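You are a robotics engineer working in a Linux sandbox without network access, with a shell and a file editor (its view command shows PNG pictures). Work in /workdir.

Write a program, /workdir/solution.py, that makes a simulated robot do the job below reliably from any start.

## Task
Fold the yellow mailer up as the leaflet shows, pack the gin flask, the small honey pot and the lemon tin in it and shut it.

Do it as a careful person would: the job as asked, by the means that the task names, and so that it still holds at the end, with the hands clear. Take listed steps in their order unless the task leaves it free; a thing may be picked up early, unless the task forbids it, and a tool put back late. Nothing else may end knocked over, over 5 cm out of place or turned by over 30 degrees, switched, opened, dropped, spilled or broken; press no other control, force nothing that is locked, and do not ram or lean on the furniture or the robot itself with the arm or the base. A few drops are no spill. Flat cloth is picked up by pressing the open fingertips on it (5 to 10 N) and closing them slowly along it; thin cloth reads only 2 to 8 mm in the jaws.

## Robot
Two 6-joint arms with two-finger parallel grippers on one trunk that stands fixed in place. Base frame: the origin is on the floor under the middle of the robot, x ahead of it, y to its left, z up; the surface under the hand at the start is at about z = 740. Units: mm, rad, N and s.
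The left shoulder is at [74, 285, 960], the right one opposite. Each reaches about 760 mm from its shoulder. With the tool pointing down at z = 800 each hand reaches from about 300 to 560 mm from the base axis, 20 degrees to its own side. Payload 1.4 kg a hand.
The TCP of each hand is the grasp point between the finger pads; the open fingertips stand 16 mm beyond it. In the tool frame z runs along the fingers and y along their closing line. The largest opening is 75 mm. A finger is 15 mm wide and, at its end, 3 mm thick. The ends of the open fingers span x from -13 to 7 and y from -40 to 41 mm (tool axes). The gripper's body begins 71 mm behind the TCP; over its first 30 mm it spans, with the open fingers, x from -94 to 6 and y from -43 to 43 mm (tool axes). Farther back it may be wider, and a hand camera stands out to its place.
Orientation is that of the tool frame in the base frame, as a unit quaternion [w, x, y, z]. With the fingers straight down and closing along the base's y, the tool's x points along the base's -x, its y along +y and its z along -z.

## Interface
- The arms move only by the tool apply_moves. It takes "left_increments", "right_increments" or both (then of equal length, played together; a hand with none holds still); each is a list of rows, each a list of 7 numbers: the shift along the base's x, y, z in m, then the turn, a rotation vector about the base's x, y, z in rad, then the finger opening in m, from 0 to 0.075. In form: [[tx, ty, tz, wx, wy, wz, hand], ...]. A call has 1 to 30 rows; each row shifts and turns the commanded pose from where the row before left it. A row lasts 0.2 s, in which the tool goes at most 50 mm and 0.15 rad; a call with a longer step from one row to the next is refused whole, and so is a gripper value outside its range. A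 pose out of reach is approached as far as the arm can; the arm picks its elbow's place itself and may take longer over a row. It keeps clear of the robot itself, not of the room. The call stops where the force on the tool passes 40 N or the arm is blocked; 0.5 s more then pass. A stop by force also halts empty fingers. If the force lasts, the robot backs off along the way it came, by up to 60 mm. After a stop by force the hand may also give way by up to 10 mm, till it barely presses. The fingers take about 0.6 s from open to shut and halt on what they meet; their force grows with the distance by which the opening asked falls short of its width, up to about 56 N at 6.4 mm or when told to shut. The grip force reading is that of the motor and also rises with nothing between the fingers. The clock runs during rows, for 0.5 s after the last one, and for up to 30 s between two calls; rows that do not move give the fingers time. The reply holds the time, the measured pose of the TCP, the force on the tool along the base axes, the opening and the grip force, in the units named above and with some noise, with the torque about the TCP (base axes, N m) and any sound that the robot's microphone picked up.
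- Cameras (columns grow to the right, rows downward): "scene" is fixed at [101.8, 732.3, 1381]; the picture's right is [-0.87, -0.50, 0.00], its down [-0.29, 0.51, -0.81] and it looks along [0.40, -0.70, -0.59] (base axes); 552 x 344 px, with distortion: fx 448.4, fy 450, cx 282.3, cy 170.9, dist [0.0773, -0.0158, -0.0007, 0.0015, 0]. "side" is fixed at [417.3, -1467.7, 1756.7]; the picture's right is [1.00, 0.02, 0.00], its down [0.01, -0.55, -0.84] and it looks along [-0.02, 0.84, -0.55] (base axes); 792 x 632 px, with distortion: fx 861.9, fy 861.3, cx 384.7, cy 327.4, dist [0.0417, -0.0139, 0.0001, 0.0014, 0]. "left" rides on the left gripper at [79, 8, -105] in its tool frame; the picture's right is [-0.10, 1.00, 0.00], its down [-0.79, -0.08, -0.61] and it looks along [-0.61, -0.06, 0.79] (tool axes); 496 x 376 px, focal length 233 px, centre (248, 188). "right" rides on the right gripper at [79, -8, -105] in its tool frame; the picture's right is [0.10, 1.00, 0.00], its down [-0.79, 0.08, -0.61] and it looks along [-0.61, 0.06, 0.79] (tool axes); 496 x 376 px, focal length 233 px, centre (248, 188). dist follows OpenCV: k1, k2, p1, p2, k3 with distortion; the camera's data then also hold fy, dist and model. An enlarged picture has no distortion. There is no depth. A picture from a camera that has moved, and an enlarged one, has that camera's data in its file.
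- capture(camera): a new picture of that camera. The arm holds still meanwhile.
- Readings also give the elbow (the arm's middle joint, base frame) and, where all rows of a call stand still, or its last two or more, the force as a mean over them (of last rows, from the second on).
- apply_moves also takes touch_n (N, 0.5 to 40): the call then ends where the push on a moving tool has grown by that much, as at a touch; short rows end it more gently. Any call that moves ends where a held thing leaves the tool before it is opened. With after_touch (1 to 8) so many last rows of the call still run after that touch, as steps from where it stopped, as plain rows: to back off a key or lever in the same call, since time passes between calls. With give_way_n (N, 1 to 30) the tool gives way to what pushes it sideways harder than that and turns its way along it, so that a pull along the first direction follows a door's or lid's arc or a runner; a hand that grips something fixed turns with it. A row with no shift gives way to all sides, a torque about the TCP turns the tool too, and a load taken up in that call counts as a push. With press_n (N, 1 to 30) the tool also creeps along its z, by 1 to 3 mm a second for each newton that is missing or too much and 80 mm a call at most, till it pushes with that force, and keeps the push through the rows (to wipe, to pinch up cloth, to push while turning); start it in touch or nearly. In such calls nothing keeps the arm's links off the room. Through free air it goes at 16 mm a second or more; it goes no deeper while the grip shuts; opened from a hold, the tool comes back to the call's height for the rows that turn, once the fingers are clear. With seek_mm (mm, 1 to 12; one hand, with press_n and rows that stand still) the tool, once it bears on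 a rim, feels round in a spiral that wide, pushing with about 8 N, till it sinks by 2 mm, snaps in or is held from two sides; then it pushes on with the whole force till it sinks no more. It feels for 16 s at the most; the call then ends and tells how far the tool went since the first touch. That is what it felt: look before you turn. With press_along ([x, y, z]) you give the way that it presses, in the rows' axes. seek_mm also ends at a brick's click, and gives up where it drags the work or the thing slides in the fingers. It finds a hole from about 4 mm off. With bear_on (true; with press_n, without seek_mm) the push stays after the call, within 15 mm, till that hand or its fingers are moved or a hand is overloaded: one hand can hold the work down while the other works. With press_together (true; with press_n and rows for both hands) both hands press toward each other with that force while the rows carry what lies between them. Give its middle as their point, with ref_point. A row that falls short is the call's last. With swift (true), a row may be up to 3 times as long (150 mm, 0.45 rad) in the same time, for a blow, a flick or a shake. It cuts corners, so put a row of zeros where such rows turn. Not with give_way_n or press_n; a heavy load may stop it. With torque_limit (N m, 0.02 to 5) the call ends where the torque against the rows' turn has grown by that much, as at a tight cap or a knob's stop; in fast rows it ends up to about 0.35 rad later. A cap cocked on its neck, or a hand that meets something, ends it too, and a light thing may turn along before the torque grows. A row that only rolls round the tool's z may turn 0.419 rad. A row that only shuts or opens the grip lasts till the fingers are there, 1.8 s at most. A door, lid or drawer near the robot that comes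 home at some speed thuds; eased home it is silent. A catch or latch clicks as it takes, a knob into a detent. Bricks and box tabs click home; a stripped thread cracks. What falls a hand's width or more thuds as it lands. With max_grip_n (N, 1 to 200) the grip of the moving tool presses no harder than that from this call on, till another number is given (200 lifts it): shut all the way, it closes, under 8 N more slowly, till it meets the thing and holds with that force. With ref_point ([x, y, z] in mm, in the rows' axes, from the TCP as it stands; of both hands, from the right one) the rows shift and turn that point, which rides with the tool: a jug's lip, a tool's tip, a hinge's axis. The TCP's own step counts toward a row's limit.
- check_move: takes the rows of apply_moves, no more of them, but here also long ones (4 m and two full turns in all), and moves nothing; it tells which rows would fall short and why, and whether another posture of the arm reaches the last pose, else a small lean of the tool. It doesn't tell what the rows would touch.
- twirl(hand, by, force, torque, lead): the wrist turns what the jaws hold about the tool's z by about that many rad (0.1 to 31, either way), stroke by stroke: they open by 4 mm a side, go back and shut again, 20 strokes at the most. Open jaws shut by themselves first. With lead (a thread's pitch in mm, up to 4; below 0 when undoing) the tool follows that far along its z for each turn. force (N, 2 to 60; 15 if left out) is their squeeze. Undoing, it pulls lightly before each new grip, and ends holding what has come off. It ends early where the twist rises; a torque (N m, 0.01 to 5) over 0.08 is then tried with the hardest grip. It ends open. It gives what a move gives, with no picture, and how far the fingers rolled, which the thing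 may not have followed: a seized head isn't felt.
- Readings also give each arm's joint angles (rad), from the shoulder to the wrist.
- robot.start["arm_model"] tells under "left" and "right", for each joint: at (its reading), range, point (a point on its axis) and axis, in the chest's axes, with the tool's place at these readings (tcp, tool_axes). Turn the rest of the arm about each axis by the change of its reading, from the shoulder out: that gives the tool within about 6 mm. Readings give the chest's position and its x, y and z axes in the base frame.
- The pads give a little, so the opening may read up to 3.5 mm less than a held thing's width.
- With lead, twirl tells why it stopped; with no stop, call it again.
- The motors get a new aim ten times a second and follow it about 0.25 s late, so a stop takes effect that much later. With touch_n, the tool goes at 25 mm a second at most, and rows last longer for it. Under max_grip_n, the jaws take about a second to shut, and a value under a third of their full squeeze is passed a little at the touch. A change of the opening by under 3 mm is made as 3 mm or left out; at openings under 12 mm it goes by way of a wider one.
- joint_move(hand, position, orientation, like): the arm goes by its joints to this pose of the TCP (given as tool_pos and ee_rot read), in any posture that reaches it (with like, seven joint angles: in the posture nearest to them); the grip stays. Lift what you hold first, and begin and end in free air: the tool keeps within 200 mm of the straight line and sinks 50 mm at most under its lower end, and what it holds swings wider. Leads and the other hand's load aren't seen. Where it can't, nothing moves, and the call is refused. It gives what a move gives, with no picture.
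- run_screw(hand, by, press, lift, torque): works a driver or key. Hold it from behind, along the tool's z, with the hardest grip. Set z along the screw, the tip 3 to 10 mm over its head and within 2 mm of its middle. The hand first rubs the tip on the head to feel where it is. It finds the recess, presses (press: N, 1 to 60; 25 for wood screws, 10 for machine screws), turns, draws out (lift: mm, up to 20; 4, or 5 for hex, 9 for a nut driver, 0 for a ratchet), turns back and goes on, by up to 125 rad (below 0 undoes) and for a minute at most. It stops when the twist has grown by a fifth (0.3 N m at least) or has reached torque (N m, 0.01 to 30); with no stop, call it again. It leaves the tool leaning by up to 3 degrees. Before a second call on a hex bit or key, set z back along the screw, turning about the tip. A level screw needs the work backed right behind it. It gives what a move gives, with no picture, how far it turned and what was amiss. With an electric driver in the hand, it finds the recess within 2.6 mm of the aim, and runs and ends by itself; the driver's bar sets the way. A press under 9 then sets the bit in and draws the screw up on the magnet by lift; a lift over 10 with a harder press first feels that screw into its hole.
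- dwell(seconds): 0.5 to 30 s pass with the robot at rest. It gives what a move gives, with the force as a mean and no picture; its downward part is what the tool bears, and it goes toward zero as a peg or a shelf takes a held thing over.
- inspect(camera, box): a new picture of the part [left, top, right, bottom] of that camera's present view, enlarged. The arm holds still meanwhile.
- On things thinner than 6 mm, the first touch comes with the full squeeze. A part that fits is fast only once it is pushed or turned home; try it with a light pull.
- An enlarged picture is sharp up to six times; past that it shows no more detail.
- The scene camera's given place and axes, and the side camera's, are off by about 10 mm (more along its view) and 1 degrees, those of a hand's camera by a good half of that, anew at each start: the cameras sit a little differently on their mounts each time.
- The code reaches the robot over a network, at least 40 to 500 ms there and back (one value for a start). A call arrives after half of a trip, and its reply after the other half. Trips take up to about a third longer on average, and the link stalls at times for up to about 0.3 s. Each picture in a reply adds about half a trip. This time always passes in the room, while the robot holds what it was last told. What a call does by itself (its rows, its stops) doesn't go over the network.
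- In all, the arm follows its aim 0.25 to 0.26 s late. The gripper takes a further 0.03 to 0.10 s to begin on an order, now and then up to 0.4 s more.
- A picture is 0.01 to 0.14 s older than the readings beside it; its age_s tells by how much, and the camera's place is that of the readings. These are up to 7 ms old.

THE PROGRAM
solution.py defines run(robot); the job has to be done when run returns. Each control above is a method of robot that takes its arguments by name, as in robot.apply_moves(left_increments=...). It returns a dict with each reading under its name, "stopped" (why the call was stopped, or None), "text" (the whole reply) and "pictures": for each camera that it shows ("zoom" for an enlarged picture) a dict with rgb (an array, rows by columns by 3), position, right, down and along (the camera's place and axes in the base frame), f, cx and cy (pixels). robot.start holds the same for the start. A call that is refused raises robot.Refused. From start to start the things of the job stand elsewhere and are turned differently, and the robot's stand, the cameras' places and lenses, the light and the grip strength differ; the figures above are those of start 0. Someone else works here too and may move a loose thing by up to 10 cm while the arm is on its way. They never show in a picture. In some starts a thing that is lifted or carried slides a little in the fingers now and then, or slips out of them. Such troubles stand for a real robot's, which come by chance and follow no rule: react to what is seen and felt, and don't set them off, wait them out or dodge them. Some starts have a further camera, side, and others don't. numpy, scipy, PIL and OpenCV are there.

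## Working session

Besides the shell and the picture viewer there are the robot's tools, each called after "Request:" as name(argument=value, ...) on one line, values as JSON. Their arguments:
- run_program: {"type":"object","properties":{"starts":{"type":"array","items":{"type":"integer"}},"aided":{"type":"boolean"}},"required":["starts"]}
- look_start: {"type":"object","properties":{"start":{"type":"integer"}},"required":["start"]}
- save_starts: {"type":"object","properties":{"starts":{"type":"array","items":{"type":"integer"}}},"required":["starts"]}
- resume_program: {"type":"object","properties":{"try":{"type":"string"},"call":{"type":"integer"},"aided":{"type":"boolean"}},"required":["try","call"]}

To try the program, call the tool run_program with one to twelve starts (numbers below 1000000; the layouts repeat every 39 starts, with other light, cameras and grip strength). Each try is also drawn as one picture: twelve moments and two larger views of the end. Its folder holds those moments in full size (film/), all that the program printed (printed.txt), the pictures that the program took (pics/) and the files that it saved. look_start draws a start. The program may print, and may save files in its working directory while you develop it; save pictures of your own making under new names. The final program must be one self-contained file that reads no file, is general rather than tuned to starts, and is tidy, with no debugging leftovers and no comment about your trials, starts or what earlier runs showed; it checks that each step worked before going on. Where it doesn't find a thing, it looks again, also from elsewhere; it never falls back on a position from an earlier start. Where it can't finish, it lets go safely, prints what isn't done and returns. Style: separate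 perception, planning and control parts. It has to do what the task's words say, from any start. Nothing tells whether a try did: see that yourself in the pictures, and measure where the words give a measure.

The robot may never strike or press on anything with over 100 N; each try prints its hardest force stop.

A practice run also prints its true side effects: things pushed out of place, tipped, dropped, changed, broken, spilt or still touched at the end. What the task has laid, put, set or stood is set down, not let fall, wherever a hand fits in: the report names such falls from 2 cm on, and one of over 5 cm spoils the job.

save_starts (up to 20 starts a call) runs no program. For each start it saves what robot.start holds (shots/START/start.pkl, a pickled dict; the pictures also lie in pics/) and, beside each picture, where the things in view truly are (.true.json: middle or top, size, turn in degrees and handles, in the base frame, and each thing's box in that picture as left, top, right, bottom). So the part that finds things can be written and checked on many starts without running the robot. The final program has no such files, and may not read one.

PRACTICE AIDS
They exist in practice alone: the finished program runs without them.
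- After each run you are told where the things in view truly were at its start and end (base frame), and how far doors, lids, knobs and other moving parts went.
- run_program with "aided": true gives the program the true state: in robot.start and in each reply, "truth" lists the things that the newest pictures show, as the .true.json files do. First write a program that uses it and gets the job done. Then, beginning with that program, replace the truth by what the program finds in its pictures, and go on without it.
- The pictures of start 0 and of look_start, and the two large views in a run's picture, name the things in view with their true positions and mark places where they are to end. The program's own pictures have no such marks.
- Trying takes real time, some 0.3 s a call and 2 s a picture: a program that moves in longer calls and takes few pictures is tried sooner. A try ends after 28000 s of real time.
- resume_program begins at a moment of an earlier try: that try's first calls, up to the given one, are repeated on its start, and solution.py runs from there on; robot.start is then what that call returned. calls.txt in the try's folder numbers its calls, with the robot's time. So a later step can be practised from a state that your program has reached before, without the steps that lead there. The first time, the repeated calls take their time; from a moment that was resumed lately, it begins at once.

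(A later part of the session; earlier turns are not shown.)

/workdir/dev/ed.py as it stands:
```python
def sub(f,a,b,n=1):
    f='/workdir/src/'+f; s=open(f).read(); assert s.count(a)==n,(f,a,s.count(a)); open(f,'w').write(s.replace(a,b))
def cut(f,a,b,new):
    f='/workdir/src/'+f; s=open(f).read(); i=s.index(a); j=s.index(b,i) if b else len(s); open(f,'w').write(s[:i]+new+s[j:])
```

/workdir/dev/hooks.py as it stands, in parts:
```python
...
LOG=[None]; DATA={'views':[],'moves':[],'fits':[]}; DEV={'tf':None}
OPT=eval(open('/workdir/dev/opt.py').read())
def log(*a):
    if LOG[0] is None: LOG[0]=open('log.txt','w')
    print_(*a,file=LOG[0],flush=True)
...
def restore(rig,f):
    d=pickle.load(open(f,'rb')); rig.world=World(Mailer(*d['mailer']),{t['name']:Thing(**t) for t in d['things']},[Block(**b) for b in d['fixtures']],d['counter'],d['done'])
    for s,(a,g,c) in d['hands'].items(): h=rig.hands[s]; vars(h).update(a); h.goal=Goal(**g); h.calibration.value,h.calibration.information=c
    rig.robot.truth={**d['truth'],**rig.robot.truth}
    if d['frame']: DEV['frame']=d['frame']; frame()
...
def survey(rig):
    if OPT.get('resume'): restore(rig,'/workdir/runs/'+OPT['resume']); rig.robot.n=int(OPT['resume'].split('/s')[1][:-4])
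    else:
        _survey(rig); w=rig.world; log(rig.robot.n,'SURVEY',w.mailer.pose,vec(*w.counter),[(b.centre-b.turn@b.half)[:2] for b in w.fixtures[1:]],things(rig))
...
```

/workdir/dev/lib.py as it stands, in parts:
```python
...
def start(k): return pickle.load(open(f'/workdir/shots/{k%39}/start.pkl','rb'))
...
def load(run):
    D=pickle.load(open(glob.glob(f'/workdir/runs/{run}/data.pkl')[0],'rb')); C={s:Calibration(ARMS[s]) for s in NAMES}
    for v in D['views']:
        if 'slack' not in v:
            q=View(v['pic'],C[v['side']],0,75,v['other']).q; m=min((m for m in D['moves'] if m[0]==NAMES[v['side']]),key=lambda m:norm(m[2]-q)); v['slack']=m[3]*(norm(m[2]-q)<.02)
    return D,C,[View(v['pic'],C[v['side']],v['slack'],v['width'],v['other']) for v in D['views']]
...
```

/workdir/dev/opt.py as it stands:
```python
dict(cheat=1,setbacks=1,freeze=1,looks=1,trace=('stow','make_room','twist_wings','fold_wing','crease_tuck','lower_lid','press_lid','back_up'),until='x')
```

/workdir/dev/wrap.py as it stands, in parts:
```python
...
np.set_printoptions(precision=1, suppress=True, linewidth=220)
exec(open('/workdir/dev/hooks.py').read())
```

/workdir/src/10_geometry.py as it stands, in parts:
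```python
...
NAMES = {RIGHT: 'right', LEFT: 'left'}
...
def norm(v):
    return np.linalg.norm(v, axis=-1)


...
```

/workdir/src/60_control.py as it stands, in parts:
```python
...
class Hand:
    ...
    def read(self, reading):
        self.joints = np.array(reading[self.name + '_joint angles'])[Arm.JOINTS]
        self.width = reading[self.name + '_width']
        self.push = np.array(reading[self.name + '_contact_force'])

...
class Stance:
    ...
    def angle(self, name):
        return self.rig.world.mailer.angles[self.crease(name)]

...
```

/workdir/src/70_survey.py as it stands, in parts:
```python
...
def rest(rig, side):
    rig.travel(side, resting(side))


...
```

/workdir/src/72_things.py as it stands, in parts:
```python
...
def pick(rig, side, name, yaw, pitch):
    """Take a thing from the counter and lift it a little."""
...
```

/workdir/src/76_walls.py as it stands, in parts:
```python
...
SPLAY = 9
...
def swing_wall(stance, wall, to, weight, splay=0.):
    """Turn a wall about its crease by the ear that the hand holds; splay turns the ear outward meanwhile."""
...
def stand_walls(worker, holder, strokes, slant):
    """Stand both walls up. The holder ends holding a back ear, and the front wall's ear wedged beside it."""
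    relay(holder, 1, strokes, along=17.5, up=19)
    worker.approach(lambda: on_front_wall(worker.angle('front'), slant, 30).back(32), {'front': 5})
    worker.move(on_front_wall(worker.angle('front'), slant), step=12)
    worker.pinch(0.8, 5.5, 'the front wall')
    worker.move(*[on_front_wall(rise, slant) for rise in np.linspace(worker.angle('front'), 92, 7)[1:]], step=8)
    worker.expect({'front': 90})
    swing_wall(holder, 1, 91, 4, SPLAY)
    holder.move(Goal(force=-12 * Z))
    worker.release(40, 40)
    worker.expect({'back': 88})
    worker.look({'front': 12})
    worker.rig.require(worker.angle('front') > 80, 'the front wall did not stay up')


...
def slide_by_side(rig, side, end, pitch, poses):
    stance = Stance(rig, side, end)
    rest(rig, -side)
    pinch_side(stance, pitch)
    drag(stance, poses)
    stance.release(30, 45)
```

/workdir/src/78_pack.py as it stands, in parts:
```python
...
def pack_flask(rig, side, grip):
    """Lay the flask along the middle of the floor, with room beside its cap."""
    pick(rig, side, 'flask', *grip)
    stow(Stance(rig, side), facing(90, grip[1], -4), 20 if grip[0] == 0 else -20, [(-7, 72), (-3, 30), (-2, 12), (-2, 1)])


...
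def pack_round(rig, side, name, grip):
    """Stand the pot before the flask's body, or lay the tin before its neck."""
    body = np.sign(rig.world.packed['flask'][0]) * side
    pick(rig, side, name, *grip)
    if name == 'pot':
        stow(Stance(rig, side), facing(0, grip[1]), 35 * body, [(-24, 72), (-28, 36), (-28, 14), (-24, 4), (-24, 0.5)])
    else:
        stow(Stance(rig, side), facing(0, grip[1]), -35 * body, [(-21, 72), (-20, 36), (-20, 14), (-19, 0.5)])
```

```bash
cd /workdir && python3 - <<'E'
exec(open('/workdir/dev/ed.py').read())
sub('76_walls.py',"np.linspace(worker.angle('front'), 92, 7)[1:]","np.linspace(worker.angle('front'), 89, 7)[1:]")
sub('76_walls.py',"swing_wall(holder, 1, 91, 4, SPLAY)","swing_wall(holder, 1, 90.5, 4, SPLAY)")
sub('78_pack.py',"""    pick(rig, side, 'flask', *grip)""","""    rest(rig, -side)
    pick(rig, side, 'flask', *grip)""")
sub('78_pack.py',"""    pick(rig, side, name, *grip)""","""    rest(rig, -side)
    pick(rig, side, name, *grip)""")
s=open('dev/hooks.py').read()
s=s.replace("""    if OPT.get('resume'): restore(rig,'/workdir/runs/'+OPT['resume']); rig.robot.n=int(OPT['resume'].split('/s')[1][:-4])
""","""    if rig.robot.start['clock']>5:
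        import glob
        def off(f):
            try: d=pickle.load(open(f,'rb'))
            except Exception: return 9
            return sum(norm(d['hands'][k][0]['joints']-rig.hands[k].joints) for k in NAMES)
        f=min([f for r in OPT['resume'] for f in glob.glob(f'/workdir/runs/{r}*/s*.pkl')],key=off); log('RESUME',f,'%.4f'%off(f))
        restore(rig,f); rig.robot.n=int(f.split('/s')[-1][:-4])
""")
open('dev/hooks.py','w').write(s)
open('dev/opt.py','w').write("dict(cheat=1,setbacks=1,freeze=1,looks=1,resume=['106'],trace=('stand_walls','stow','make_room','twist_wings','fold_wing','crease_tuck','lower_lid','press_lid','back_up'),until='x')")
E
./build.sh; ls runs | tail -3; sed -n '/^class View/,/^def calibrate/p' src/40_vision.py
```

```text
105_start29
106_start12
106_start29
class View:
    """A hand camera's picture, with where it was taken and which of its pixels show the robot."""

    def __init__(self, picture, calibration, slack, width, obstacles):
        self.calibration, self.width = calibration, width
        self.focal, self.middle = picture['f'], vec(picture['cx'], picture['cy']) - 0.5
        place, mount = calibration.arm.camera
        turn = axes(picture['along'], np.asarray(picture['right'])) @ mount.T
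        self.q = calibration.arm.solve(picture['position'] - turn @ place, turn)[0] - calibration.PLAY * slack
        self.nudge = np.zeros(6)
        self.aim()
        self.rgb = cv2.GaussianBlur(picture['rgb'].astype('f4'), (0, 0), 0.7)
        red, green, blue = self.rgb.transpose(2, 0, 1)
        self.light = (red + green) / 2
        self.tint = np.minimum(red, 1.15 * green) - blue
        self.yellow = self.tint / (np.maximum(red, green) + 12)
        self.obstacles = obstacles
        self.mask()

    def aim(self):
        """Work out the camera's true pose, and how it moves with each calibration value."""
        calibration = self.calibration
        shapes = calibration.shapes(self.q)
        self.tip, self.hand, points, directions = calibration.arm.chain(self.q + shapes @ calibration.value[:-6])
        place, turn = calibration.seat()
        self.place = self.tip + self.hand @ place + self.nudge[:3]
        self.turn = rotation_of(self.nudge[3:]) @ self.hand @ turn
        joints = np.hstack([np.cross(directions, self.place - points), directions]).T
        self.twists = np.hstack([joints @ shapes, np.kron(np.eye(2), self.hand)])

    def mask(self):
        """Mark the pixels in which the robot's own hand and the obstacles (spheres) hide the scene."""
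        blind = np.zeros(self.light.shape, 'u1')
        half = self.width / 2
        fingers = [[(7, s * half, 1), (-8, s * half, 1), (7, s * (half + 3), 1), (7, s * (half + 28), -78),
                    (-64, s * half, -76), (-95, s * half, -88), (-95, s * (half + 28), -88)] for s in (1, -1)]
        body = [(x, s * max(half + 28, 58), z) for s in (1, -1) for x, z in ((8, -75), (-95, -88), (8, -125), (-95, -125))]
        for part in fingers + [body]:
            pixels = self.project(self.tip + np.array(part) @ self.hand.T)
            fill(blind, cv2.convexHull(pixels.astype('f4'))[:, 0])
        if self.place[0] < TRUNK.half[0] + 10:
            blind |= self.silhouette([TRUNK.corners()[[1, 3, 7, 5]]])
        centres, radii = (self.obstacles[:, :3] - self.place) @ self.turn, self.obstacles[:, 3] + 7
        coarse = np.dstack(np.meshgrid(*(np.arange(1.5, size, 4) for size in blind.shape[::-1])))
        rays = unit(np.insert(coarse - self.middle, 2, self.focal, 2))
        hidden = (rays @ centres.T > np.sqrt(np.maximum(norm(centres) ** 2 - radii ** 2, 400))).any(2)
        blind |= cv2.resize(hidden.astype('u1'), blind.shape[::-1], interpolation=cv2.INTER_NEAREST)
        self.seen = 1 - cv2.dilate(blind, np.ones((7, 7), 'u1')).astype('f4')
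        self.evidence = np.clip((self.yellow - 0.3) * 8, -1, 1) * self.seen

    def cover(self, blocks):
        """The pixels that these blocks cover."""
        faces = ([0, 1, 3, 2], [0, 1, 5, 4], [2, 3, 7, 6], [0, 2, 6, 4], [1, 3, 7, 5])
        return self.silhouette([block.corners()[face] for block in blocks if block.name != 'wall' for face in faces])

    def discount(self, blocks):
        """Yellow that lies on these blocks tells nothing about the mailer."""
        self.evidence = np.where(self.cover(blocks), np.minimum(self.evidence, 0), self.evidence)

    def depth(self, points):
        return (points - self.place) @ self.turn[:, 2]

    def project(self, points):
        local = (points - self.place) @ self.turn
        return self.middle + self.focal * local[..., :2] / np.maximum(local[..., 2:], 1)

    def lift(self, pixels, height):
        """The points at this height that these pixels show."""
        flat = (np.asarray(pixels, float) - self.middle) / self.focal
        rays = flat @ self.turn[:, :2].T + self.turn[:, 2]
        return self.place + rays * (height - self.place[2]) / np.minimum(rays[..., 2:], -0.05)

    def silhouette(self, polygons):
        """The pixels that these polygons cover."""
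        mask = np.zeros(self.light.shape, 'u1')
        for polygon in polygons:
            depth = self.depth(polygon) - 12
            if depth.min() < 0:
                kept = []
                for a, b, da, db in zip(polygon, np.roll(polygon, -1, 0), depth, np.roll(depth, -1)):
                    kept += [a] * int(da >= 0) + ([a + (b - a) * da / (da - db)] if da * db < 0 else [])
                polygon = np.array(kept)
            if len(polygon) > 2:
                fill(mask, self.project(polygon))
        return mask

    def edge_frames(self, points, tangents, outward):
        """Pixels of edge points, their outward normals, and pixels moved along these per mm in space."""
        pixels = self.project(points)
        normals = unit((self.project(points + 0.1 * tangents) - pixels)[:, ::-1] * [1, -1])
        normals *= np.sign(((self.project(points + outward) - pixels) * normals).sum(1))[:, None]
        inward = ((pixels - self.middle) * normals).sum(1, keepdims=True)
        gradients = np.hstack([self.focal * normals, -inward]) @ self.turn.T
        return pixels, normals, gradients / np.maximum(self.depth(points), 1)[:, None]

    def steps(self, pixels, normals, reach, finger=False):
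        """How far along each normal the yellow card (or a dark finger) ends; nan where it doesn't."""
        offsets = np.arange(-np.ceil(reach.max()) - 3, np.ceil(reach.max()) + 3.1, 0.5)
        line = pixels[:, None] + offsets[:, None] * normals[:, None]
        if finger:
            light = sample(self.light, line)
            inside, outside = light[:, :-12], light[:, 12:]
            strength = (light[:, 8:-4] - light[:, 4:-8]) / 60 * ((outside > 1.35 * inside + 10) & (inside < 110))
        else:
            tint, yellow, seen = (sample(image, line) for image in (self.tint, self.yellow, self.seen))
            valid = (yellow[:, :-12] > 0.33) & (yellow[:, 12:] < 0.27) & (seen[:, :-12] + seen[:, 12:] > 1.9)
            strength = (tint[:, 4:-8] - tint[:, 8:-4]) / np.maximum(tint[:, :-12], 12) * valid
        offsets = offsets[6:-6]
        ratio = offsets / reach[:, None]
        best = np.argmax(np.minimum(strength, 1.2) * np.exp(-0.4 * ratio ** 2) * (np.abs(ratio) <= 1), 1)
        best = np.clip(best, 1, len(offsets) - 2)
        before, peak, after = (strength[np.arange(len(best)), best + k] for k in (-1, 0, 1))
        fine = np.clip(0.5 * (before - after) / np.minimum(before - 2 * peak + after, -1e-6), -1, 1)
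        return np.where((peak > 0.22) & (np.abs(offsets[best]) <= reach), offsets[best] + 0.5 * fine, np.nan)


# ======================================================================================
# Perception: fitting the mailer to pictures
# ======================================================================================

def panel_samples():
    """Points along the outlines of all panels: panel number, place, tangent, outward direction."""
    rows = []
    for number, (_, _, _, outline) in enumerate(PANELS.values()):
        sense = np.sign(cv2.contourArea(outline[:, :2].astype('f4'), True))
        for a, b in zip(outline, np.roll(outline, -1, 0)):
            length, tangent = norm(b - a), unit(b - a)
            if length > 6:
                for s in np.linspace(2.5, length - 2.5, max(1, int(length / 5))):
                    rows.append([number, *(a + s * tangent), *tangent, *(sense * np.cross(tangent, Z))])
    rows = np.array(rows)
    return rows[:, 0].astype(int), rows[:, 1:4], rows[:, 4:7], rows[:, 7:]


def finger_samples(width):
    """Points along the outlines of the fingers as their camera sees them, in the hand's frame."""
    depths, steps = np.arange(2, 45, 1.5), np.arange(1, 49, 2.)
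    back = np.interp(depths, [1, 8, 15, 22, 30, 38, 46], [2.4, 3.6, 4.9, 6, 8.3, 11.8, 15.2])
    slope = np.interp(steps, [0, 8, 20, 35, 50], [-6.5, -14.3, -23, -32.6, -42.4])
    lines = []
    for s in (1, -1):
        lines += [(np.column_stack([6 + 0 * depths, s * (width / 2 + back), -depths]), s * Y),
                  (np.column_stack([slope, s * (width / 2 + 0 * steps), -steps]), -s * Y),
                  (np.array([(6, s * (width / 2 + y), 0) for y in (0.9, 1, 1.2, 1.3)]), Z)]
    return (np.vstack([line for line, _ in lines]), np.vstack([unit(np.gradient(line, axis=0)) for line, _ in lines]),
            np.vstack([np.tile(out, (len(line), 1)) for line, out in lines]))


OUTLINE = panel_samples()
POSE = ('x', 'y', 'yaw')


class Fit:
    """Fits the mailer's pose and creases, and if asked the calibrations, to outlines in pictures.

    doubt gives for 'x', 'y', 'yaw' and any crease how far it may be off; the rest stays as it is.
    """
    WOBBLE = vec(0.5, 0.5, 0.5, 0.0016, 0.0016, 0.0016)
    SHRINK = (1, 0.8, 0.6, 0.45, 0.3, 0.2, 0.12, 0.06, 0.03, 0, 0)

    def __init__(self, mailer, doubt, views, learn=False, wobble=1., first=0):
        self.mailer, self.views, self.names = copy.deepcopy(mailer), views, list(doubt)
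        self.kinds = [False] * (mailer is not None) + [True] * learn
        self.learners = list({view.calibration: 0 for view in views}) if learn else []
        priors = [np.diag(vec(*doubt.values()) ** -2)] + [c.information for c in self.learners]
        priors += [np.diag((wobble * self.WOBBLE) ** -2)] * len(views)
        ends = np.cumsum([len(prior) for prior in priors])
        self.slices = [slice(end - len(prior), end) for end, prior in zip(ends, priors)]
        self.prior = np.zeros((ends[-1], ends[-1]))
        for part, prior in zip(self.slices, priors):
            self.prior[part, part] = prior
        self.change = np.zeros(ends[-1])
        for part, view in zip(self.slices[-len(views):], views):
            self.change[part] = view.nudge
        self.covariance = self.vague = np.linalg.inv(self.prior)
        self.found = self.expected = 0
        for shrink in self.SHRINK[first:]:
            self.improve(shrink)
        self.doubt = dict(zip(self.names, np.sqrt(np.diag(self.covariance))))
        self.quality = self.found / max(self.expected, 20)

    def teach(self):
        """Hand a share of the certainty that was gained on to the calibrations, so that they stay able to learn."""
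        for calibration, part in zip(self.learners, self.slices[1:]):
            gained = np.linalg.inv(self.covariance[part, part]) - calibration.information
            calibration.information = calibration.information + 0.15 * gained

    def card_edges(self, view, frames):
        """The mailer's outer outline in a view, and how it moves with each unknown."""
        number, flat, tangents, outward = OUTLINE
        turns, origins = (np.array([frame[k] for frame in frames.values()])[number] for k in (0, 1))
        points, tangents, outward = (np.einsum('nij,nj->ni', turns, v) for v in (flat, tangents, outward))
        points += origins
        points += CARD / 2 * turns[..., 2] * np.sign(((view.place - points) * turns[..., 2]).sum(1))[:, None]
        pixels, normals, gradients = view.edge_frames(points, tangents, outward)
        covered = view.silhouette(self.mailer.outlines()).astype('f4')
        margin = 2.5 + CARD * view.focal / np.maximum(view.depth(points), 30)[:, None] * vec(0.7, 1.5)
        clear = sample(covered, pixels[:, None] + margin[..., None] * normals[:, None]).max(1) < 0.3
        keep = clear & (view.depth(points) > 30) & (sample(view.seen, pixels) > 0.9)
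        points, gradients, number = points[keep], gradients[keep], number[keep]
        jacobian = np.zeros((len(points), len(self.change)))
        for column, name in enumerate(self.names):
            if name in ('x', 'y'):
                jacobian[:, column] = gradients[:, POSE.index(name)]
                continue
            if name == 'yaw':
                pivot, axis, moved = self.mailer.centre, Z, 1
            else:
                (turn, origin), (_, point, axis, _) = frames[name], PANELS[name]
                pivot, axis = origin + turn @ point, turn @ axis
                moved = np.array([name in lineage(panel) for panel in PANELS])[number]
            jacobian[:, column] = np.radians(np.cross(points - pivot, gradients) @ axis) * moved
        camera = -np.hstack([gradients, np.cross(points - view.place, gradients)])
        jacobian[:, self.slices[self.views.index(view) - len(self.views)]] = camera
        if self.learners:
            jacobian[:, self.slices[1 + self.learners.index(view.calibration)]] = camera @ view.twists
        return pixels[keep], normals[keep], jacobian, 0.35 + 0.45 * norm(gradients)

    def finger_edges(self, view):
        """The outline of the view's own fingers, which moves only with the camera's seat."""
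        points, tangents, outward = (v @ view.hand.T for v in finger_samples(view.width))
        points = view.place + (points + view.tip + view.nudge[:3] - view.place) @ rotation_of(view.nudge[3:]).T
        pixels, normals, gradients = view.edge_frames(points, tangents, outward)
        jacobian = np.zeros((len(points), len(self.change)))
        end = self.slices[1 + self.learners.index(view.calibration)].stop
        jacobian[:, end - 6:end] = -np.hstack([gradients, np.cross(points - view.place, gradients)]) @ view.twists[:, -6:]
        return pixels, normals, jacobian, np.full(len(points), 0.9)

    def improve(self, shrink):
        frames, rows = self.mailer and self.mailer.frames(), []
        self.found = self.expected = 0
        for view in self.views:
            for finger in self.kinds:
                pixels, normals, jacobian, noise = self.finger_edges(view) if finger else self.card_edges(view, frames)
                if not len(pixels):
                    continue
                spread = np.sqrt(((jacobian @ self.vague) * jacobian).sum(1))
                reach = np.minimum(2.2 * spread, 45) * shrink + 2 + 2 * noise
                offsets = view.steps(pixels, normals, reach, finger)
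                good = np.isfinite(offsets)
                rows.append((jacobian[good], offsets[good], np.maximum(noise, reach / 4)[good]))
                if not finger:
                    self.found += (np.abs(offsets[good]) < 1 + 2 * noise[good]).sum()
                    self.expected += len(pixels)
        if not rows:
            return
        jacobian, offsets, noise = (np.concatenate(part) for part in zip(*rows))
        step = np.zeros(len(self.change))
        for softness in (4, 2, 1.5, 1.5):
            weights = 1 / (1 + ((offsets - jacobian @ step) / (softness * noise)) ** 2) / (3 * noise ** 2)
            self.covariance = np.linalg.inv(jacobian.T @ (jacobian * weights[:, None]) + self.prior)
            step = self.covariance @ (jacobian.T @ (weights * offsets) - self.prior @ self.change)
        self.apply(step)

    def apply(self, step):
        self.change += step
        for name, amount in zip(self.names, step):
            if name in POSE:
                setattr(self.mailer, name, getattr(self.mailer, name) + amount)
            else:
                self.mailer.angles[name] += amount
        for calibration, part in zip(self.learners, self.slices[1:]):
            calibration.value = calibration.value + step[part]
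        for view, part in zip(self.views, self.slices[-len(self.views):]):
            view.nudge = view.nudge + step[part]
            view.aim()


def scores(points, weights, poses, views, blur):
    """For each pose (x, y, yaw) of some points: how well their weights match the yellow in the views."""
    turns = about(Z, poses[:, 2])[:, :2, :2]
    flat = np.einsum('hij,pj->hpi', turns, points[:, :2]) + poses[:, None, :2]
    placed = np.dstack([flat, np.broadcast_to(points[:, 2], flat.shape[:2])]).astype('f4')
    return sum(sample(cv2.GaussianBlur(view.evidence, (0, 0), blur), view.project(placed)) @ weights for view in views)


def best_pose(points, weights, views, middle, span):
    """The pose within middle +- span at which the points match the views best, and its score."""
    random = np.random.default_rng(0)
    count = int(np.clip(np.prod(span / (9, 9, 5)), 150, 5000))
    poses = middle + span * random.uniform(-1, 1, (count, 3))
    spacing = 2 * span / count ** (1 / 3)
    for blur, kept in ((7, 30), (5, 20), (3, 10), (2, 6), (1, 3), (1, 1)):
        score = scores(points, weights, poses, views, blur)
        order = np.argsort(-score)[:kept]
        best, spacing = poses[order], spacing * 0.55
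        poses = np.vstack([best, (best + spacing * random.normal(size=(max(count // 5, 90) // kept, kept, 3))).reshape(-1, 3)])
    return best[0], score[order[0]]


def search_mailer(mailer, views, span):
    """Where, within so many mm and degrees of its last pose, the mailer covers the most yellow."""
    points = mailer.at(0, 0, 0).grid()
    pose, score = best_pose(points, np.full(len(points), 1 / len(points)), views, mailer.pose, vec(*span))
    return mailer.at(*pose), score


def register(view, mailer):
    """Shift one view's camera until it sees the flat blank where it is; tells how well that went."""
    view.nudge = np.zeros(6)
    view.aim()
    seen, _ = search_mailer(mailer, [view], (55, 55, 10))
    turn = about(Z, mailer.yaw - seen.yaw)
    view.nudge = np.r_[mailer.centre + turn @ (view.place - seen.centre) - view.place, vector_of(turn)]
    view.aim()
    fit = Fit(mailer, {}, [view], wobble=24)
    return fit.quality if fit.found > 50 else 0


def calibrate(mailer, views):
```

Request:
resume_program(try="106_start29", call=433, aided=true)

```text
start 29: the program ran to its end; ended at 1060 s after 42 calls; force stops 0; side effects: kit lemon is still touched; kit box flap is still touched; picture: runs/107_start29/film.png
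truly, at the start (base frame, mm): yellow mailer middle [401.0, -20.0, 741.0], turned -76.0 degrees; gin flask middle [346.0, 313.0, 751.0], turned -55.0 degrees; yellow mailer inside top [405.0, -19.0, 743.0], turned -76.0 degrees; small honey pot middle [472.0, -344.0, 756.0], turned 55.0 degrees; lemon tin middle [394.0, -281.0, 749.0], turned 110.0 degrees; yellow mailer left front ear middle [295.0, 71.0, 741.0], turned to -0.0 degrees (shut 90.0, open 0.0); yellow mailer left outer wall middle [372.0, 99.0, 741.0], turned to -0.0 degrees (shut 90.0, open 0.0); yellow mailer left wall top middle [364.0, 130.0, 741.0], turned to 0.0 degrees (shut 90.0, open 0.0); yellow mailer left inner wall middle [357.0, 161.0, 741.0], turned to 0.0 degrees (shut 90.0, open 0.0); yellow mailer right front ear middle [349.0, -150.0, 741.0], turned to -0.0 degrees (shut 90.0, open 0.0); yellow mailer front wall middle [321.0, -40.0, 741.0], turned to 0.0 degrees (shut 90.0, open 0.0); yellow mailer left back ear middle [453.0, 110.0, 741.0], turned to 0.0 degrees (shut 90.0, open 0.0); yellow mailer right inner wall middle [445.0, -201.0, 741.0], turned to 0.0 degrees (shut 90.0, open 0.0); yellow mailer right wall top middle [438.0, -170.0, 741.0], turned to 0.0 degrees (shut 90.0, open 0.0); yellow mailer right outer wall middle [430.0, -139.0, 741.0], turned to -0.0 degrees (shut 90.0, open 0.0); yellow mailer back wall middle [482.0, 0.0, 741.0], turned to -0.0 degrees (shut 90.0, open 0.0)
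truly, at the end (base frame, mm): yellow mailer middle [403.0, 0.0, 741.0], turned -120.0 degrees; gin flask middle [433.0, 7.0, 754.0], turned 148.0 degrees; yellow mailer inside top [407.0, -2.0, 743.0], turned -120.0 degrees; small honey pot middle [401.0, 45.0, 759.0], turned 11.0 degrees; lemon tin middle [368.0, -21.0, 822.0], turned 66.0 degrees; yellow mailer right wall top middle [358.0, -78.0, 800.0], turned to 78.9 degrees (shut 90.0, open 0.0); yellow mailer front wall middle [356.0, 27.0, 770.0], turned to 89.3 degrees (shut 90.0, open 0.0); yellow mailer right inner wall middle [360.0, -75.0, 772.0], turned to 100.2 degrees (shut 90.0, open 0.0); yellow mailer right front ear middle [332.0, -63.0, 769.0], turned to 89.5 degrees (shut 90.0, open 0.0); yellow mailer right outer wall middle [357.0, -81.0, 771.0], turned to 89.6 degrees (shut 90.0, open 0.0); yellow mailer lid middle [452.0, -28.0, 852.0], turned to -1.6 degrees (shut 90.0, open 0.0); yellow mailer back wall middle [450.0, -27.0, 771.0], turned to 89.4 degrees (shut 90.0, open 0.0); yellow mailer right lid wing middle [401.0, -118.0, 853.0], turned to 0.1 degrees (shut 90.0, open 0.0); yellow mailer tuck flap middle [455.0, -30.0, 930.0], turned to -0.0 degrees (shut 90.0, open 0.0); yellow mailer left wall top middle [448.0, 78.0, 800.0], turned to 79.5 degrees (shut 90.0, open 0.0); yellow mailer left inner wall middle [446.0, 75.0, 772.0], turned to 99.7 degrees (shut 90.0, open 0.0)
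truly, parts that move: yellow mailer left front ear turns from 90 (shut) to 0 (open) degrees: -0 at the start, -0 to 172 on the way, 89.5 at the end; yellow mailer left outer wall turns from 90 (shut) to 0 (open) degrees: -0 at the start, -0.1 to 90.5 on the way, 89.6 at the end; yellow mailer left wall top turns from 90 (shut) to 0 (open) degrees: 0 at the start, 0 to 99 on the way, 79.5 at the end; yellow mailer left inner wall turns from 90 (shut) to 0 (open) degrees: 0 at the start, 0 to 112.6 on the way, 99.7 at the end; yellow mailer right front ear turns from 90 (shut) to 0 (open) degrees: -0 at the start, -0 to 172 on the way, 89.5 at the end; yellow mailer front wall turns from 90 (shut) to 0 (open) degrees: 0 at the start, -0.3 to 92.5 on the way, 89.3 at the end; yellow mailer left back ear turns from 90 (shut) to 0 (open) degrees: 0 at the start, 0 to 172 on the way, 89.5 at the end; yellow mailer right inner wall turns from 90 (shut) to 0 (open) degrees: 0 at the start, 0 to 112.5 on the way, 100.2 at the end
```

```bash
cd /workdir && cat runs/107_start29/log.txt | cut -c1-170; cat dev/lib.py | head -70; cat dev/show.py
```

```text
RESUME /workdir/runs/106_start29/s433.pkl 0.0000
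433 DO pack_round s=1 n=pot g=[15. 16.] 0.1s
  444 v1 look stow r q0.95/210 d[-1.4  2.9 -0.7] tip[ 0.3 -0.6  0.3] err[-0.3  1.1 -0. ] 
  . 448 stow r -37,-24,46 lag 2,0,1 w39.5  front=89 back=89 feR=90 beR=90 oR=90 tR=79 iR=100 feL=90 beL=90 oL=90 tL=80 iL=100
  . 449 stow r -39,-24,25 lag 4,1,-0 w39.5 
  . 450 stow r -38,-20,13 lag 3,1,2 w39.5 
  . 451 stow r -37,-20,12 lag 2,0,-0 w39.5 
  . 452 stow r -38,-19,12 lag 3,-1,-0 w50.6 
  . 453 stow r -35,-23,79 lag -0,0,5 w50.6 
 458 v3 STOCK q0.75 [ 391.    1. -120.] err[ 2.1 -2.3 -0.4] wR=-6/0 | lid=-1 tuck=-0 wR=0 wL=1 flask[-21.  23.  12.]y-2 pot[-38. -24.  18.]
458 DO pack_round s=1 n=tin g=[15. 16.] 0.1s
  472 v5 look stow r q0.94/212 d[-1.9  2.6  0.7] tip[ 0.3 -0.3  0.3] err[0.2 0.3 0.4] 
PRINT Setback while trying to pack the tin: the hand has no room.
   at ['pack_round:2241', 'stow:2198', 'keep_clear:1761', 'keep_clear:1625'] front=89 back=89 feR=90 beR=90 oR=90 tR=79 iR=100 feL=90 beL=90 oL=90 tL=80 iL=100
END calls 475 cpu 2 clock 1060.2
import glob,pickle,json,time,sys
exec(''.join(open(f).read() for f in sorted(glob.glob('/workdir/src/*.py'))))
np.set_printoptions(precision=1,suppress=True,linewidth=220)
def start(k): return pickle.load(open(f'/workdir/shots/{k%39}/start.pkl','rb'))
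def truths(k):
    T={}
    for f in glob.glob(f'/workdir/shots/{k%39}/pics/*.true.json'): T.update({t['name']:t for t in json.load(open(f))['things']})
    return T
class Fake:
    """perfect robot without pictures"""
    class Refused(Exception): pass
    def __init__(s,k): s.start=start(k); s.r=dict(s.start); s.rows=0
    def apply_moves(s,**kw):
        for side,h in NAMES.items():
            if h+'_increments' in kw:
                A=ARMS[side]; p,R=A.pose(np.array(s.r[h+'_joint angles'])[A.JOINTS]); p=p-16*R[:,2]
                for r in kw[h+'_increments']: p=p+1000*np.array(r[:3]); R=rotation_of(np.array(r[3:6]))@R; s.rows+=1
                s.r[h+'_joint angles']=np.insert(A.solve(p+16*R[:,2],R)[0],2,0); s.r[h+'_width']=r[6]*1000
        return s.r
    def capture(s,camera): return s.start
exec(open('/workdir/dev/truth.py').read())
def load(run):
    D=pickle.load(open(glob.glob(f'/workdir/runs/{run}/data.pkl')[0],'rb')); C={s:Calibration(ARMS[s]) for s in NAMES}
    for v in D['views']:
        if 'slack' not in v:
            q=View(v['pic'],C[v['side']],0,75,v['other']).q; m=min((m for m in D['moves'] if m[0]==NAMES[v['side']]),key=lambda m:norm(m[2]-q)); v['slack']=m[3]*(norm(m[2]-q)<.02)
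    return D,C,[View(v['pic'],C[v['side']],v['slack'],v['width'],v['other']) for v in D['views']]
def calibrated(k):
    D,C,V=load(f'094_start{k}'); m,c,n=pickle.load(open('/workdir/dev/cal094.pkl','rb'))[k]; M=Mailer(*m); T=true_mailer(D['views'][-1]['truth'],True)
    for s in C: C[s].value=c[s]
    for v,a in zip(V,n): v.nudge=a; v.aim(); v.mask()
    return D,V,M,(lambda p:M.centre+about(Z,M.yaw-T.yaw)@(vec(*p)-T.centre)),M.yaw-T.yaw
def views_of(run):
    D=pickle.load(open(glob.glob(f'/workdir/runs/{run}*/data.pkl')[0],'rb')); V=[]
    for d in D['views']:
        c=Calibration(ARMS[d['side']]); c.value=d['cal']; v=View({**d['pic'],'rgb':cv2.imdecode(d['pic']['rgb'],1)},c,d['slack'],d['width'],d['other'])
        v.T=d['T'] and Mailer(*d['T']); v.M=d['M'] and Mailer(*d['M']); v.d=d; V.append(v)
    return V
# show.py run k i j ... : views with the true (t) or believed (m) outline or none (n)
exec(open('/workdir/dev/lib.py').read())
V=views_of(sys.argv[1]); k=float(sys.argv[2][1:]); I=list(map(int,sys.argv[3:]))
sheet([draw(V[i],{'t':V[i].T,'m':V[i].M,'n':None}[sys.argv[2][0]],k) for i in I],min(len(I),int(1500//(496*k))))
```

Request:
resume_program(try="106_start12", call=218, aided=true)

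```text
start 12: the program ran to its end; ended at 1005 s after 225 calls; force stops 0; side effects: kit lemon is still touched; kit box flap is still touched; picture: runs/108_start12/film.png
truly, at the start (base frame, mm): yellow mailer middle [394.0, 69.0, 741.0], turned -101.0 degrees; gin flask middle [431.0, 491.0, 751.0], turned -18.0 degrees; yellow mailer inside top [398.0, 69.0, 743.0], turned -101.0 degrees; small honey pot middle [466.0, -341.0, 756.0], turned 50.0 degrees; lemon tin middle [426.0, -219.0, 749.0], turned -16.0 degrees; yellow mailer right inner wall middle [360.0, -114.0, 741.0], turned to 0.0 degrees (shut 90.0, open 0.0); yellow mailer right wall top middle [366.0, -83.0, 741.0], turned to 0.0 degrees (shut 90.0, open 0.0); yellow mailer right outer wall middle [372.0, -51.0, 741.0], turned to -0.0 degrees (shut 90.0, open 0.0); yellow mailer right back ear middle [453.0, -57.0, 741.0], turned to 0.0 degrees (shut 90.0, open 0.0); yellow mailer right front ear middle [293.0, -27.0, 741.0], turned to -0.0 degrees (shut 90.0, open 0.0); yellow mailer left front ear middle [335.0, 196.0, 741.0], turned to -0.0 degrees (shut 90.0, open 0.0); yellow mailer front wall middle [313.0, 85.0, 741.0], turned to -0.0 degrees (shut 90.0, open 0.0); yellow mailer left outer wall middle [417.0, 190.0, 741.0], turned to -0.0 degrees (shut 90.0, open 0.0); yellow mailer left wall top middle [423.0, 222.0, 741.0], turned to 0.0 degrees (shut 90.0, open 0.0); yellow mailer right lid wing middle [537.0, -63.0, 741.0], turned to 0.0 degrees (shut 90.0, open 0.0); yellow mailer left inner wall middle [429.0, 253.0, 741.0], turned to 0.0 degrees (shut 90.0, open 0.0)
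truly, at the end (base frame, mm): yellow mailer middle [399.0, -9.0, 741.0], turned -122.0 degrees; gin flask middle [429.0, 1.0, 754.0], turned 148.0 degrees; yellow mailer inside top [402.0, -11.0, 743.0], turned -122.0 degrees; small honey pot middle [396.0, 35.0, 759.0], turned 6.0 degrees; lemon tin middle [363.0, -30.0, 821.0], turned -60.0 degrees; yellow mailer right wall top middle [351.0, -86.0, 800.0], turned to 80.4 degrees (shut 90.0, open 0.0); yellow mailer front wall middle [352.0, 19.0, 770.0], turned to 89.3 degrees (shut 90.0, open 0.0); yellow mailer right inner wall middle [353.0, -83.0, 772.0], turned to 98.8 degrees (shut 90.0, open 0.0); yellow mailer right front ear middle [325.0, -70.0, 769.0], turned to 89.5 degrees (shut 90.0, open 0.0); yellow mailer right outer wall middle [350.0, -89.0, 771.0], turned to 89.6 degrees (shut 90.0, open 0.0); yellow mailer lid middle [447.0, -39.0, 852.0], turned to -1.1 degrees (shut 90.0, open 0.0); yellow mailer right back ear middle [377.0, -102.0, 769.0], turned to 89.5 degrees (shut 90.0, open 0.0); yellow mailer back wall middle [445.0, -38.0, 771.0], turned to 89.4 degrees (shut 90.0, open 0.0); yellow mailer right lid wing middle [392.0, -126.0, 853.0], turned to 0.1 degrees (shut 90.0, open 0.0); yellow mailer tuck flap middle [449.0, -40.0, 930.0], turned to -0.0 degrees (shut 90.0, open 0.0); yellow mailer left wall top middle [446.0, 68.0, 800.0], turned to 79.2 degrees (shut 90.0, open 0.0)
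truly, parts that move: yellow mailer right inner wall turns from 90 (shut) to 0 (open) degrees: 0 at the start, 0 to 113.1 on the way, 98.8 at the end; yellow mailer right wall top turns from 90 (shut) to 0 (open) degrees: 0 at the start, 0 to 96.6 on the way, 80.4 at the end; yellow mailer right outer wall turns from 90 (shut) to 0 (open) degrees: -0 at the start, -0.1 to 90.5 on the way, 89.6 at the end; yellow mailer right back ear turns from 90 (shut) to 0 (open) degrees: 0 at the start, 0 to 172 on the way, 89.5 at the end; yellow mailer right front ear turns from 90 (shut) to 0 (open) degrees: -0 at the start, -0 to 172 on the way, 89.5 at the end; yellow mailer left front ear turns from 90 (shut) to 0 (open) degrees: -0 at the start, -0 to 172 on the way, 89.5 at the end; yellow mailer front wall turns from 90 (shut) to 0 (open) degrees: -0 at the start, -0 to 92.5 on the way, 89.3 at the end; yellow mailer left outer wall turns from 90 (shut) to 0 (open) degrees: -0 at the start, -0.1 to 90.6 on the way, 89.6 at the end
```

```bash
cd /workdir && cat runs/108_start12/log.txt | cut -c1-150; sed -n '/^def clearance/,/^$/p;/^class Block/,/^class Set/p' src/10_geometry.py; sed -n '1,60p' src/20_arm.py
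```

```text
RESUME /workdir/runs/106_start12/s218.pkl 0.0000
218 DO lock_first_side s=1 s=[(45, 43), (52, 90)] s=25 0.3s
  221 v0 look pinch_ear r q0.93/122 d[-0.1  2.5  0.2] tip[-0.4 -0.1  0.2] err[-0.5  0.7  0.2] 
  226 v1 look relay r q0.95/78 d[ 2.7 -3.4  0.5] tip[0. 0. 0.] err[ 0.3 -2.8  0.9] 
  229 v2 look pinch_ear l q0.95/94 d[-0.1  0.8 -1.2] tip[ 0.  -0.1  0.1] err[ 0.2 -1.  -0.5] 
  237 v3 look stand_wall r q0.86/118 d[ 0.3 -1.2  0.5] tip[-0.2  0.3 -0.4] err[ 0.4 -2.1  0.8] 
  . 240 stand_wa r 54,-83,30 lag 1,-1,-0 w31.0 box -0,2,-1 front=45 back=43 feR=90 beR=90 tR=16 iR=3 feL=90 beL=90 tL=13 iL=3
  . 241 stand_wa r 54,-82,30 lag 1,-1,0 w2.4 
  . 242 stand_wa r 54,-54,44 lag 1,-1,-2 w2.4  front=88
  . 244 stand_wa l -91,36,15 lag 1,2,3 w1.9 box -2,2,1 back=86 beL=81
  . 245 stand_wa r 54,-54,44 lag 1,-1,-2 w39.4 
  . 246 stand_wa r 71,-54,78 lag 0,-1,0 w39.4 
  247 v4 look stand_wall r q0.83/106 d[-1.8 -0.7  1.3] tip[0. 0. 0.] err[-0.5 -2.8  0.4] 
  250 v5 look crease_sid r q0.87/130 d[-0.1  1.3 -0.2] tip[-0.6 -1.7 -2.6] err[-0.5 -0.5  1.1] 
  263 v6 look roll_side r q0.90/109 d[ 0.3 -0.6  0.9] tip[-0.6  1.1 -0.4] err[-1.3  0.8  2.2] tR=56/48
268 STOP stopped in row 2 (right hand): the held thing left the tool; the commanded pose is now the measured one [] squeeze_side:2139<roll_side:2129<l
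274 heard: click, click
 285 v8 STOCK q0.94 [400.  -1. -89.] err[-0.8 -1.4  0.4] feL=89/96 | front=90 back=86 feR=90 beR=90 oR=90 tR=79 iR=100 feL=96 beL=92 tL=13 iL=4 
285 DO lock_second_side s=-1 0.1s
  288 v9 look pinch_side r q0.84/217 d[ 0.5  0.5 -0.4] tip[-0.2 -0.   0.5] err[-0.3 -0.9  0. ] 
  296 v10 look lock_secon l q0.93/220 d[-0.   0.5 -0.3] tip[ 0.  -0.5  0.1] err[-0.3 -1.4 -0.1] 
  299 v11 look crease_sid l q0.89/170 d[-0.4  0.8 -0.9] tip[ 0.  -0.8 -1.1] err[-0.7 -0.7 -1. ] 
  314 v12 look roll_side l q0.94/155 d[ 0.4 -0.2  0.1] tip[-1.   0.5  0.2] err[-1.3 -1.9 -0.7] tL=53/47
319 STOP stopped in row 2 (left hand): the held thing left the tool; the commanded pose is now the measured one [] squeeze_side:2139<roll_side:2129<lo
325 heard: click, click
 335 v14 STOCK q0.89 [403.  -6. -90.] err[-1.5 -1.8  0.1] tuck=6/-0 | lid=-0 tuck=-0 wR=0 wL=-1 
335 DO slide_by_side s=1 e=1 p=35 p=[395.   0. -45.] 0.1s
  339 v15 look pinch_side r q0.84/238 d[1.4 1.2 1. ] tip[-0.3  0.1  0.2] err[-0.2 -0.6  1.1] 
  345 v16 look drag r q0.81/126 d[ 1.  -2.6 -0.2] tip[0. 0. 0.] err[-1.4  0.3  1.2] 
 351 v18 STOCK q0.91 [392.  -1. -46.] err[-3.4 -0.4  0.3]  | lid=-0 tuck=-0 wR=0 wL=-1 
351 DO pack_flask s=-1 g=[ 0 10] 0.1s
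  362 v20 look stow l q0.66/113 d[ 1.8 -1.2  0.4] tip[0. 0. 0.] err[-1.6 -1.5  0.7] 
  . 367 stow l -27,-2,36 lag 0,-1,-1 w53.7 box 2,1,-1 front=90 back=89 oR=90 tR=80 iR=99 beL=90 oL=90 tL=79 iL=100
  . 368 stow l -28,-2,17 lag 2,-0,-0 w53.7 
  . 369 stow l -27,-2,9 lag 0,-0,-3 w53.7 
  . 370 stow l -27,-1,8 lag 1,-1,-2 w63.4 box 0,-3,1
  . 371 stow l -25,-6,80 lag -2,1,-2 w63.8 
 376 v22 STOCK q0.92 [388.  -3. -45.] err[-3.6  0.2  0.2]  | lid=-1 tuck=-0 wR=0 wL=-1 flask[-25.  -1.  12.]y0
376 DO make_room s=-1 p=10 0.0s
  379 v23 look make_room l q0.66/150 d[ 1.4 -2.3 -0.2] tip[0. 0. 0.] err[-2.2 -2.1 -0.1] 
  . 382 make_roo l -28,-36,14 lag 1,-0,-2 w0.0 box 2,2,0
  . 383 make_roo l -27,-28,14 lag -0,5,-2 w30.1 
  . 384 make_roo l -27,-27,75 lag -0,-0,0 w0.0 
 389 v25 STOCK q0.92 [388.  -3. -44.] err[-3.5 -0.2 -0. ]  | lid=-1 tuck=-0 wR=0 wL=-1 flask[-24.  22.  12.]y-1
389 DO slide_by_side s=1 e=1 p=35 p=[ 395.    0. -120.] 0.2s
  392 v26 look pinch_side r q0.85/242 d[2.7 1.  0.7] tip[-0.5 -0.2  0.2] err[-0.7  0.9  0.9] 
  398 v27 look drag r q0.81/124 d[-1.8 -1.6  1. ] tip[0. 0. 0.] err[-0.7 -2.8  1.2] 
 405 v29 STOCK q0.86 [ 394.   -0. -120.] err[ 2.1 -2.   0.2]  | lid=-1 tuck=-0 wR=0 wL=-1 flask[-24.  20.  12.]y-0
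405 DO pack_round s=1 n=pot g=[15. 16.] 0.1s
  417 v31 look stow r q0.97/215 d[-3.8  0.6  0.4] tip[ 0.8  0.2 -0.2] err[-1.7 -1.4  0.5] 
  . 421 stow r -36,-23,48 lag 1,1,1 w40.0 
  . 422 stow r -36,-23,26 lag 1,0,1 w40.0 
  . 423 stow r -36,-19,16 lag 1,1,1 w40.0 
  . 424 stow r -35,-19,14 lag 0,1,-0 w40.0 
  . 425 stow r -36,-18,14 lag 1,0,-0 w51.0 
  . 426 stow r -36,-22,82 lag 1,1,3 w51.0 
 431 v33 STOCK q0.87 [ 394.   -0. -119.] err[ 1.7 -2.   0.9] tuck=6/-0 | lid=-1 tuck=-0 wR=0 wL=-1 flask[-24.  20.  12.]y-0 pot[-36. -26.  18.]
431 DO pack_round s=1 n=tin g=[15. 16.] 0.1s
  442 v35 look stow r q0.94/203 d[-2.   1.6  0.1] tip[ 0.5 -0.1  0.4] err[-0.4 -0.4  0.9] 
PRINT Setback while trying to pack the tin: the hand has no room.
   at ['pack_round:2241', 'stow:2198', 'keep_clear:1761', 'keep_clear:1625'] front=89 back=89 feR=90 beR=90 oR=90 tR=80 iR=99 feL=90 beL=90 oL=90 tL=7
END calls 443 cpu 9 clock 1004.7
class Block:
    """An oriented box that stands for something solid."""
    name: str
    centre: np.ndarray
    half: np.ndarray
    turn: np.ndarray = field(default_factory=lambda: np.eye(3))

    def distance(self, points):
        outside = np.abs((points - self.centre) @ self.turn) - self.half
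        return norm(np.maximum(outside, 0)) + np.minimum(outside.max(-1), 0)

    def corners(self):
        return np.array(list(itertools.product((-1, 1), repeat=3))) * self.half @ self.turn.T + self.centre


# ======================================================================================
# Models: the robot
# ======================================================================================

TIP = 16.0
OPEN = 75.0
TRUNK = Block('trunk', vec(0, 0, 638), vec(150, 420, 200))


def hull_spheres():
    """Spheres round a hand and forearm: link, finger, x, y, z, radius, and pairs in y."""
    single = [(0, 0, -44, 0, -116, 30), (0, 0, -44, 0, -151, 31), (0, 0, -44, 0, -186, 32),
              (0, 0, 87, 0, -132, 18), (0, 0, 45, 0, -132, 8), (0, 0, 10, 0, -132, 8),
              (0, 0, -85, 0, -111, 14), (1, 0, 70, 0, -76, 34), (1, 0, 35, 0, -72, 30),
              (1, 0, 65, 0, -45, 32), (1, 0, -4, 0, -3, 47), (2, 0, -45, 0, 20, 45),
              (2, 0, -100, 0, 35, 42), (2, 0, -160, 0, 40, 42)]
    paired = [(0, 1, 0, 1, -5, 5), (0, 1, -3, 2, -15, 7), (0, 1, -8, 3, -26, 11), (0, 1, -12, 5, -51, 15),
              (0, 1, -45, 8, -61, 13), (0, 1, -85, 6, -71, 12), (0, 1, -5, 10, -74, 12),
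              (0, 0, -5, 28, -88, 15), (0, 0, -84, 30, -88, 15), (0, 0, -44, 28, -88, 15),
              (1, 0, 9, 8, 0, 42)]
    paired = np.array(paired, float)
    return np.vstack([single, paired, paired * [1, -1, 1, -1, 1, 1]])


HULL = hull_spheres()
RADII = HULL[:, 5]
FINGER = HULL[:, 1] != 0
GUARD = np.array([(x, s * y, z, 20.) for s in (1, -1) for x, y, z in
                  ((-1, 37, -13), (-1, 47, -50), (0, 54, -75), (-79, 55, -75), (-60, 43, -53))])
GUARDED = Block('guarded', vec(0, 0, 653), vec(156, 420, 200))


class Arm:
    """Closed-form kinematics of one arm. Poses are those of the point between the fingertips."""
    JOINTS = [0, 1, 3, 4, 5, 6]
    LOW = vec(-2.583, -1.536, 0.035, -1.536, 0.035, -2.059)
    HIGH = vec(3.019, 2.059, 3.054, 1.536, 3.107, 2.059)
    UPPER, FORE, BEND, WRIST = 264.0, np.hypot(60, 245), np.arctan2(60, 245), 74.0
    HAND = vec(44, 0, 166.35 + TIP)

    def __init__(self, side):
        self.side = side
        self.name = NAMES[side]
        self.foot = vec(60, -300 * side, 960)
        self.flange = about(X, -90 * side)
        mount = axes(vec(-0.6092, 0.0596 * side, 0.7907), vec(0.0973 * side, 0.9953, 0))
        self.camera = vec(79.3, -7.8 * side, -104 - TIP), mount
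        self.guard = np.vstack([GUARD, (85, -8 * side, -139, 25)])

    def chain(self, q):
        """Fingertip place and axes, and a point on and the direction of each joint's axis."""
        q = np.asarray(q, float)
        plane = spin(Z, self.side * q[..., 0])
        out, across = plane[..., 0], plane[..., 1]

        def link(length, angle):
            return length * (out * np.sin(angle)[..., None] + Z * np.cos(angle)[..., None])

        shoulder = self.foot + 20 * out
```

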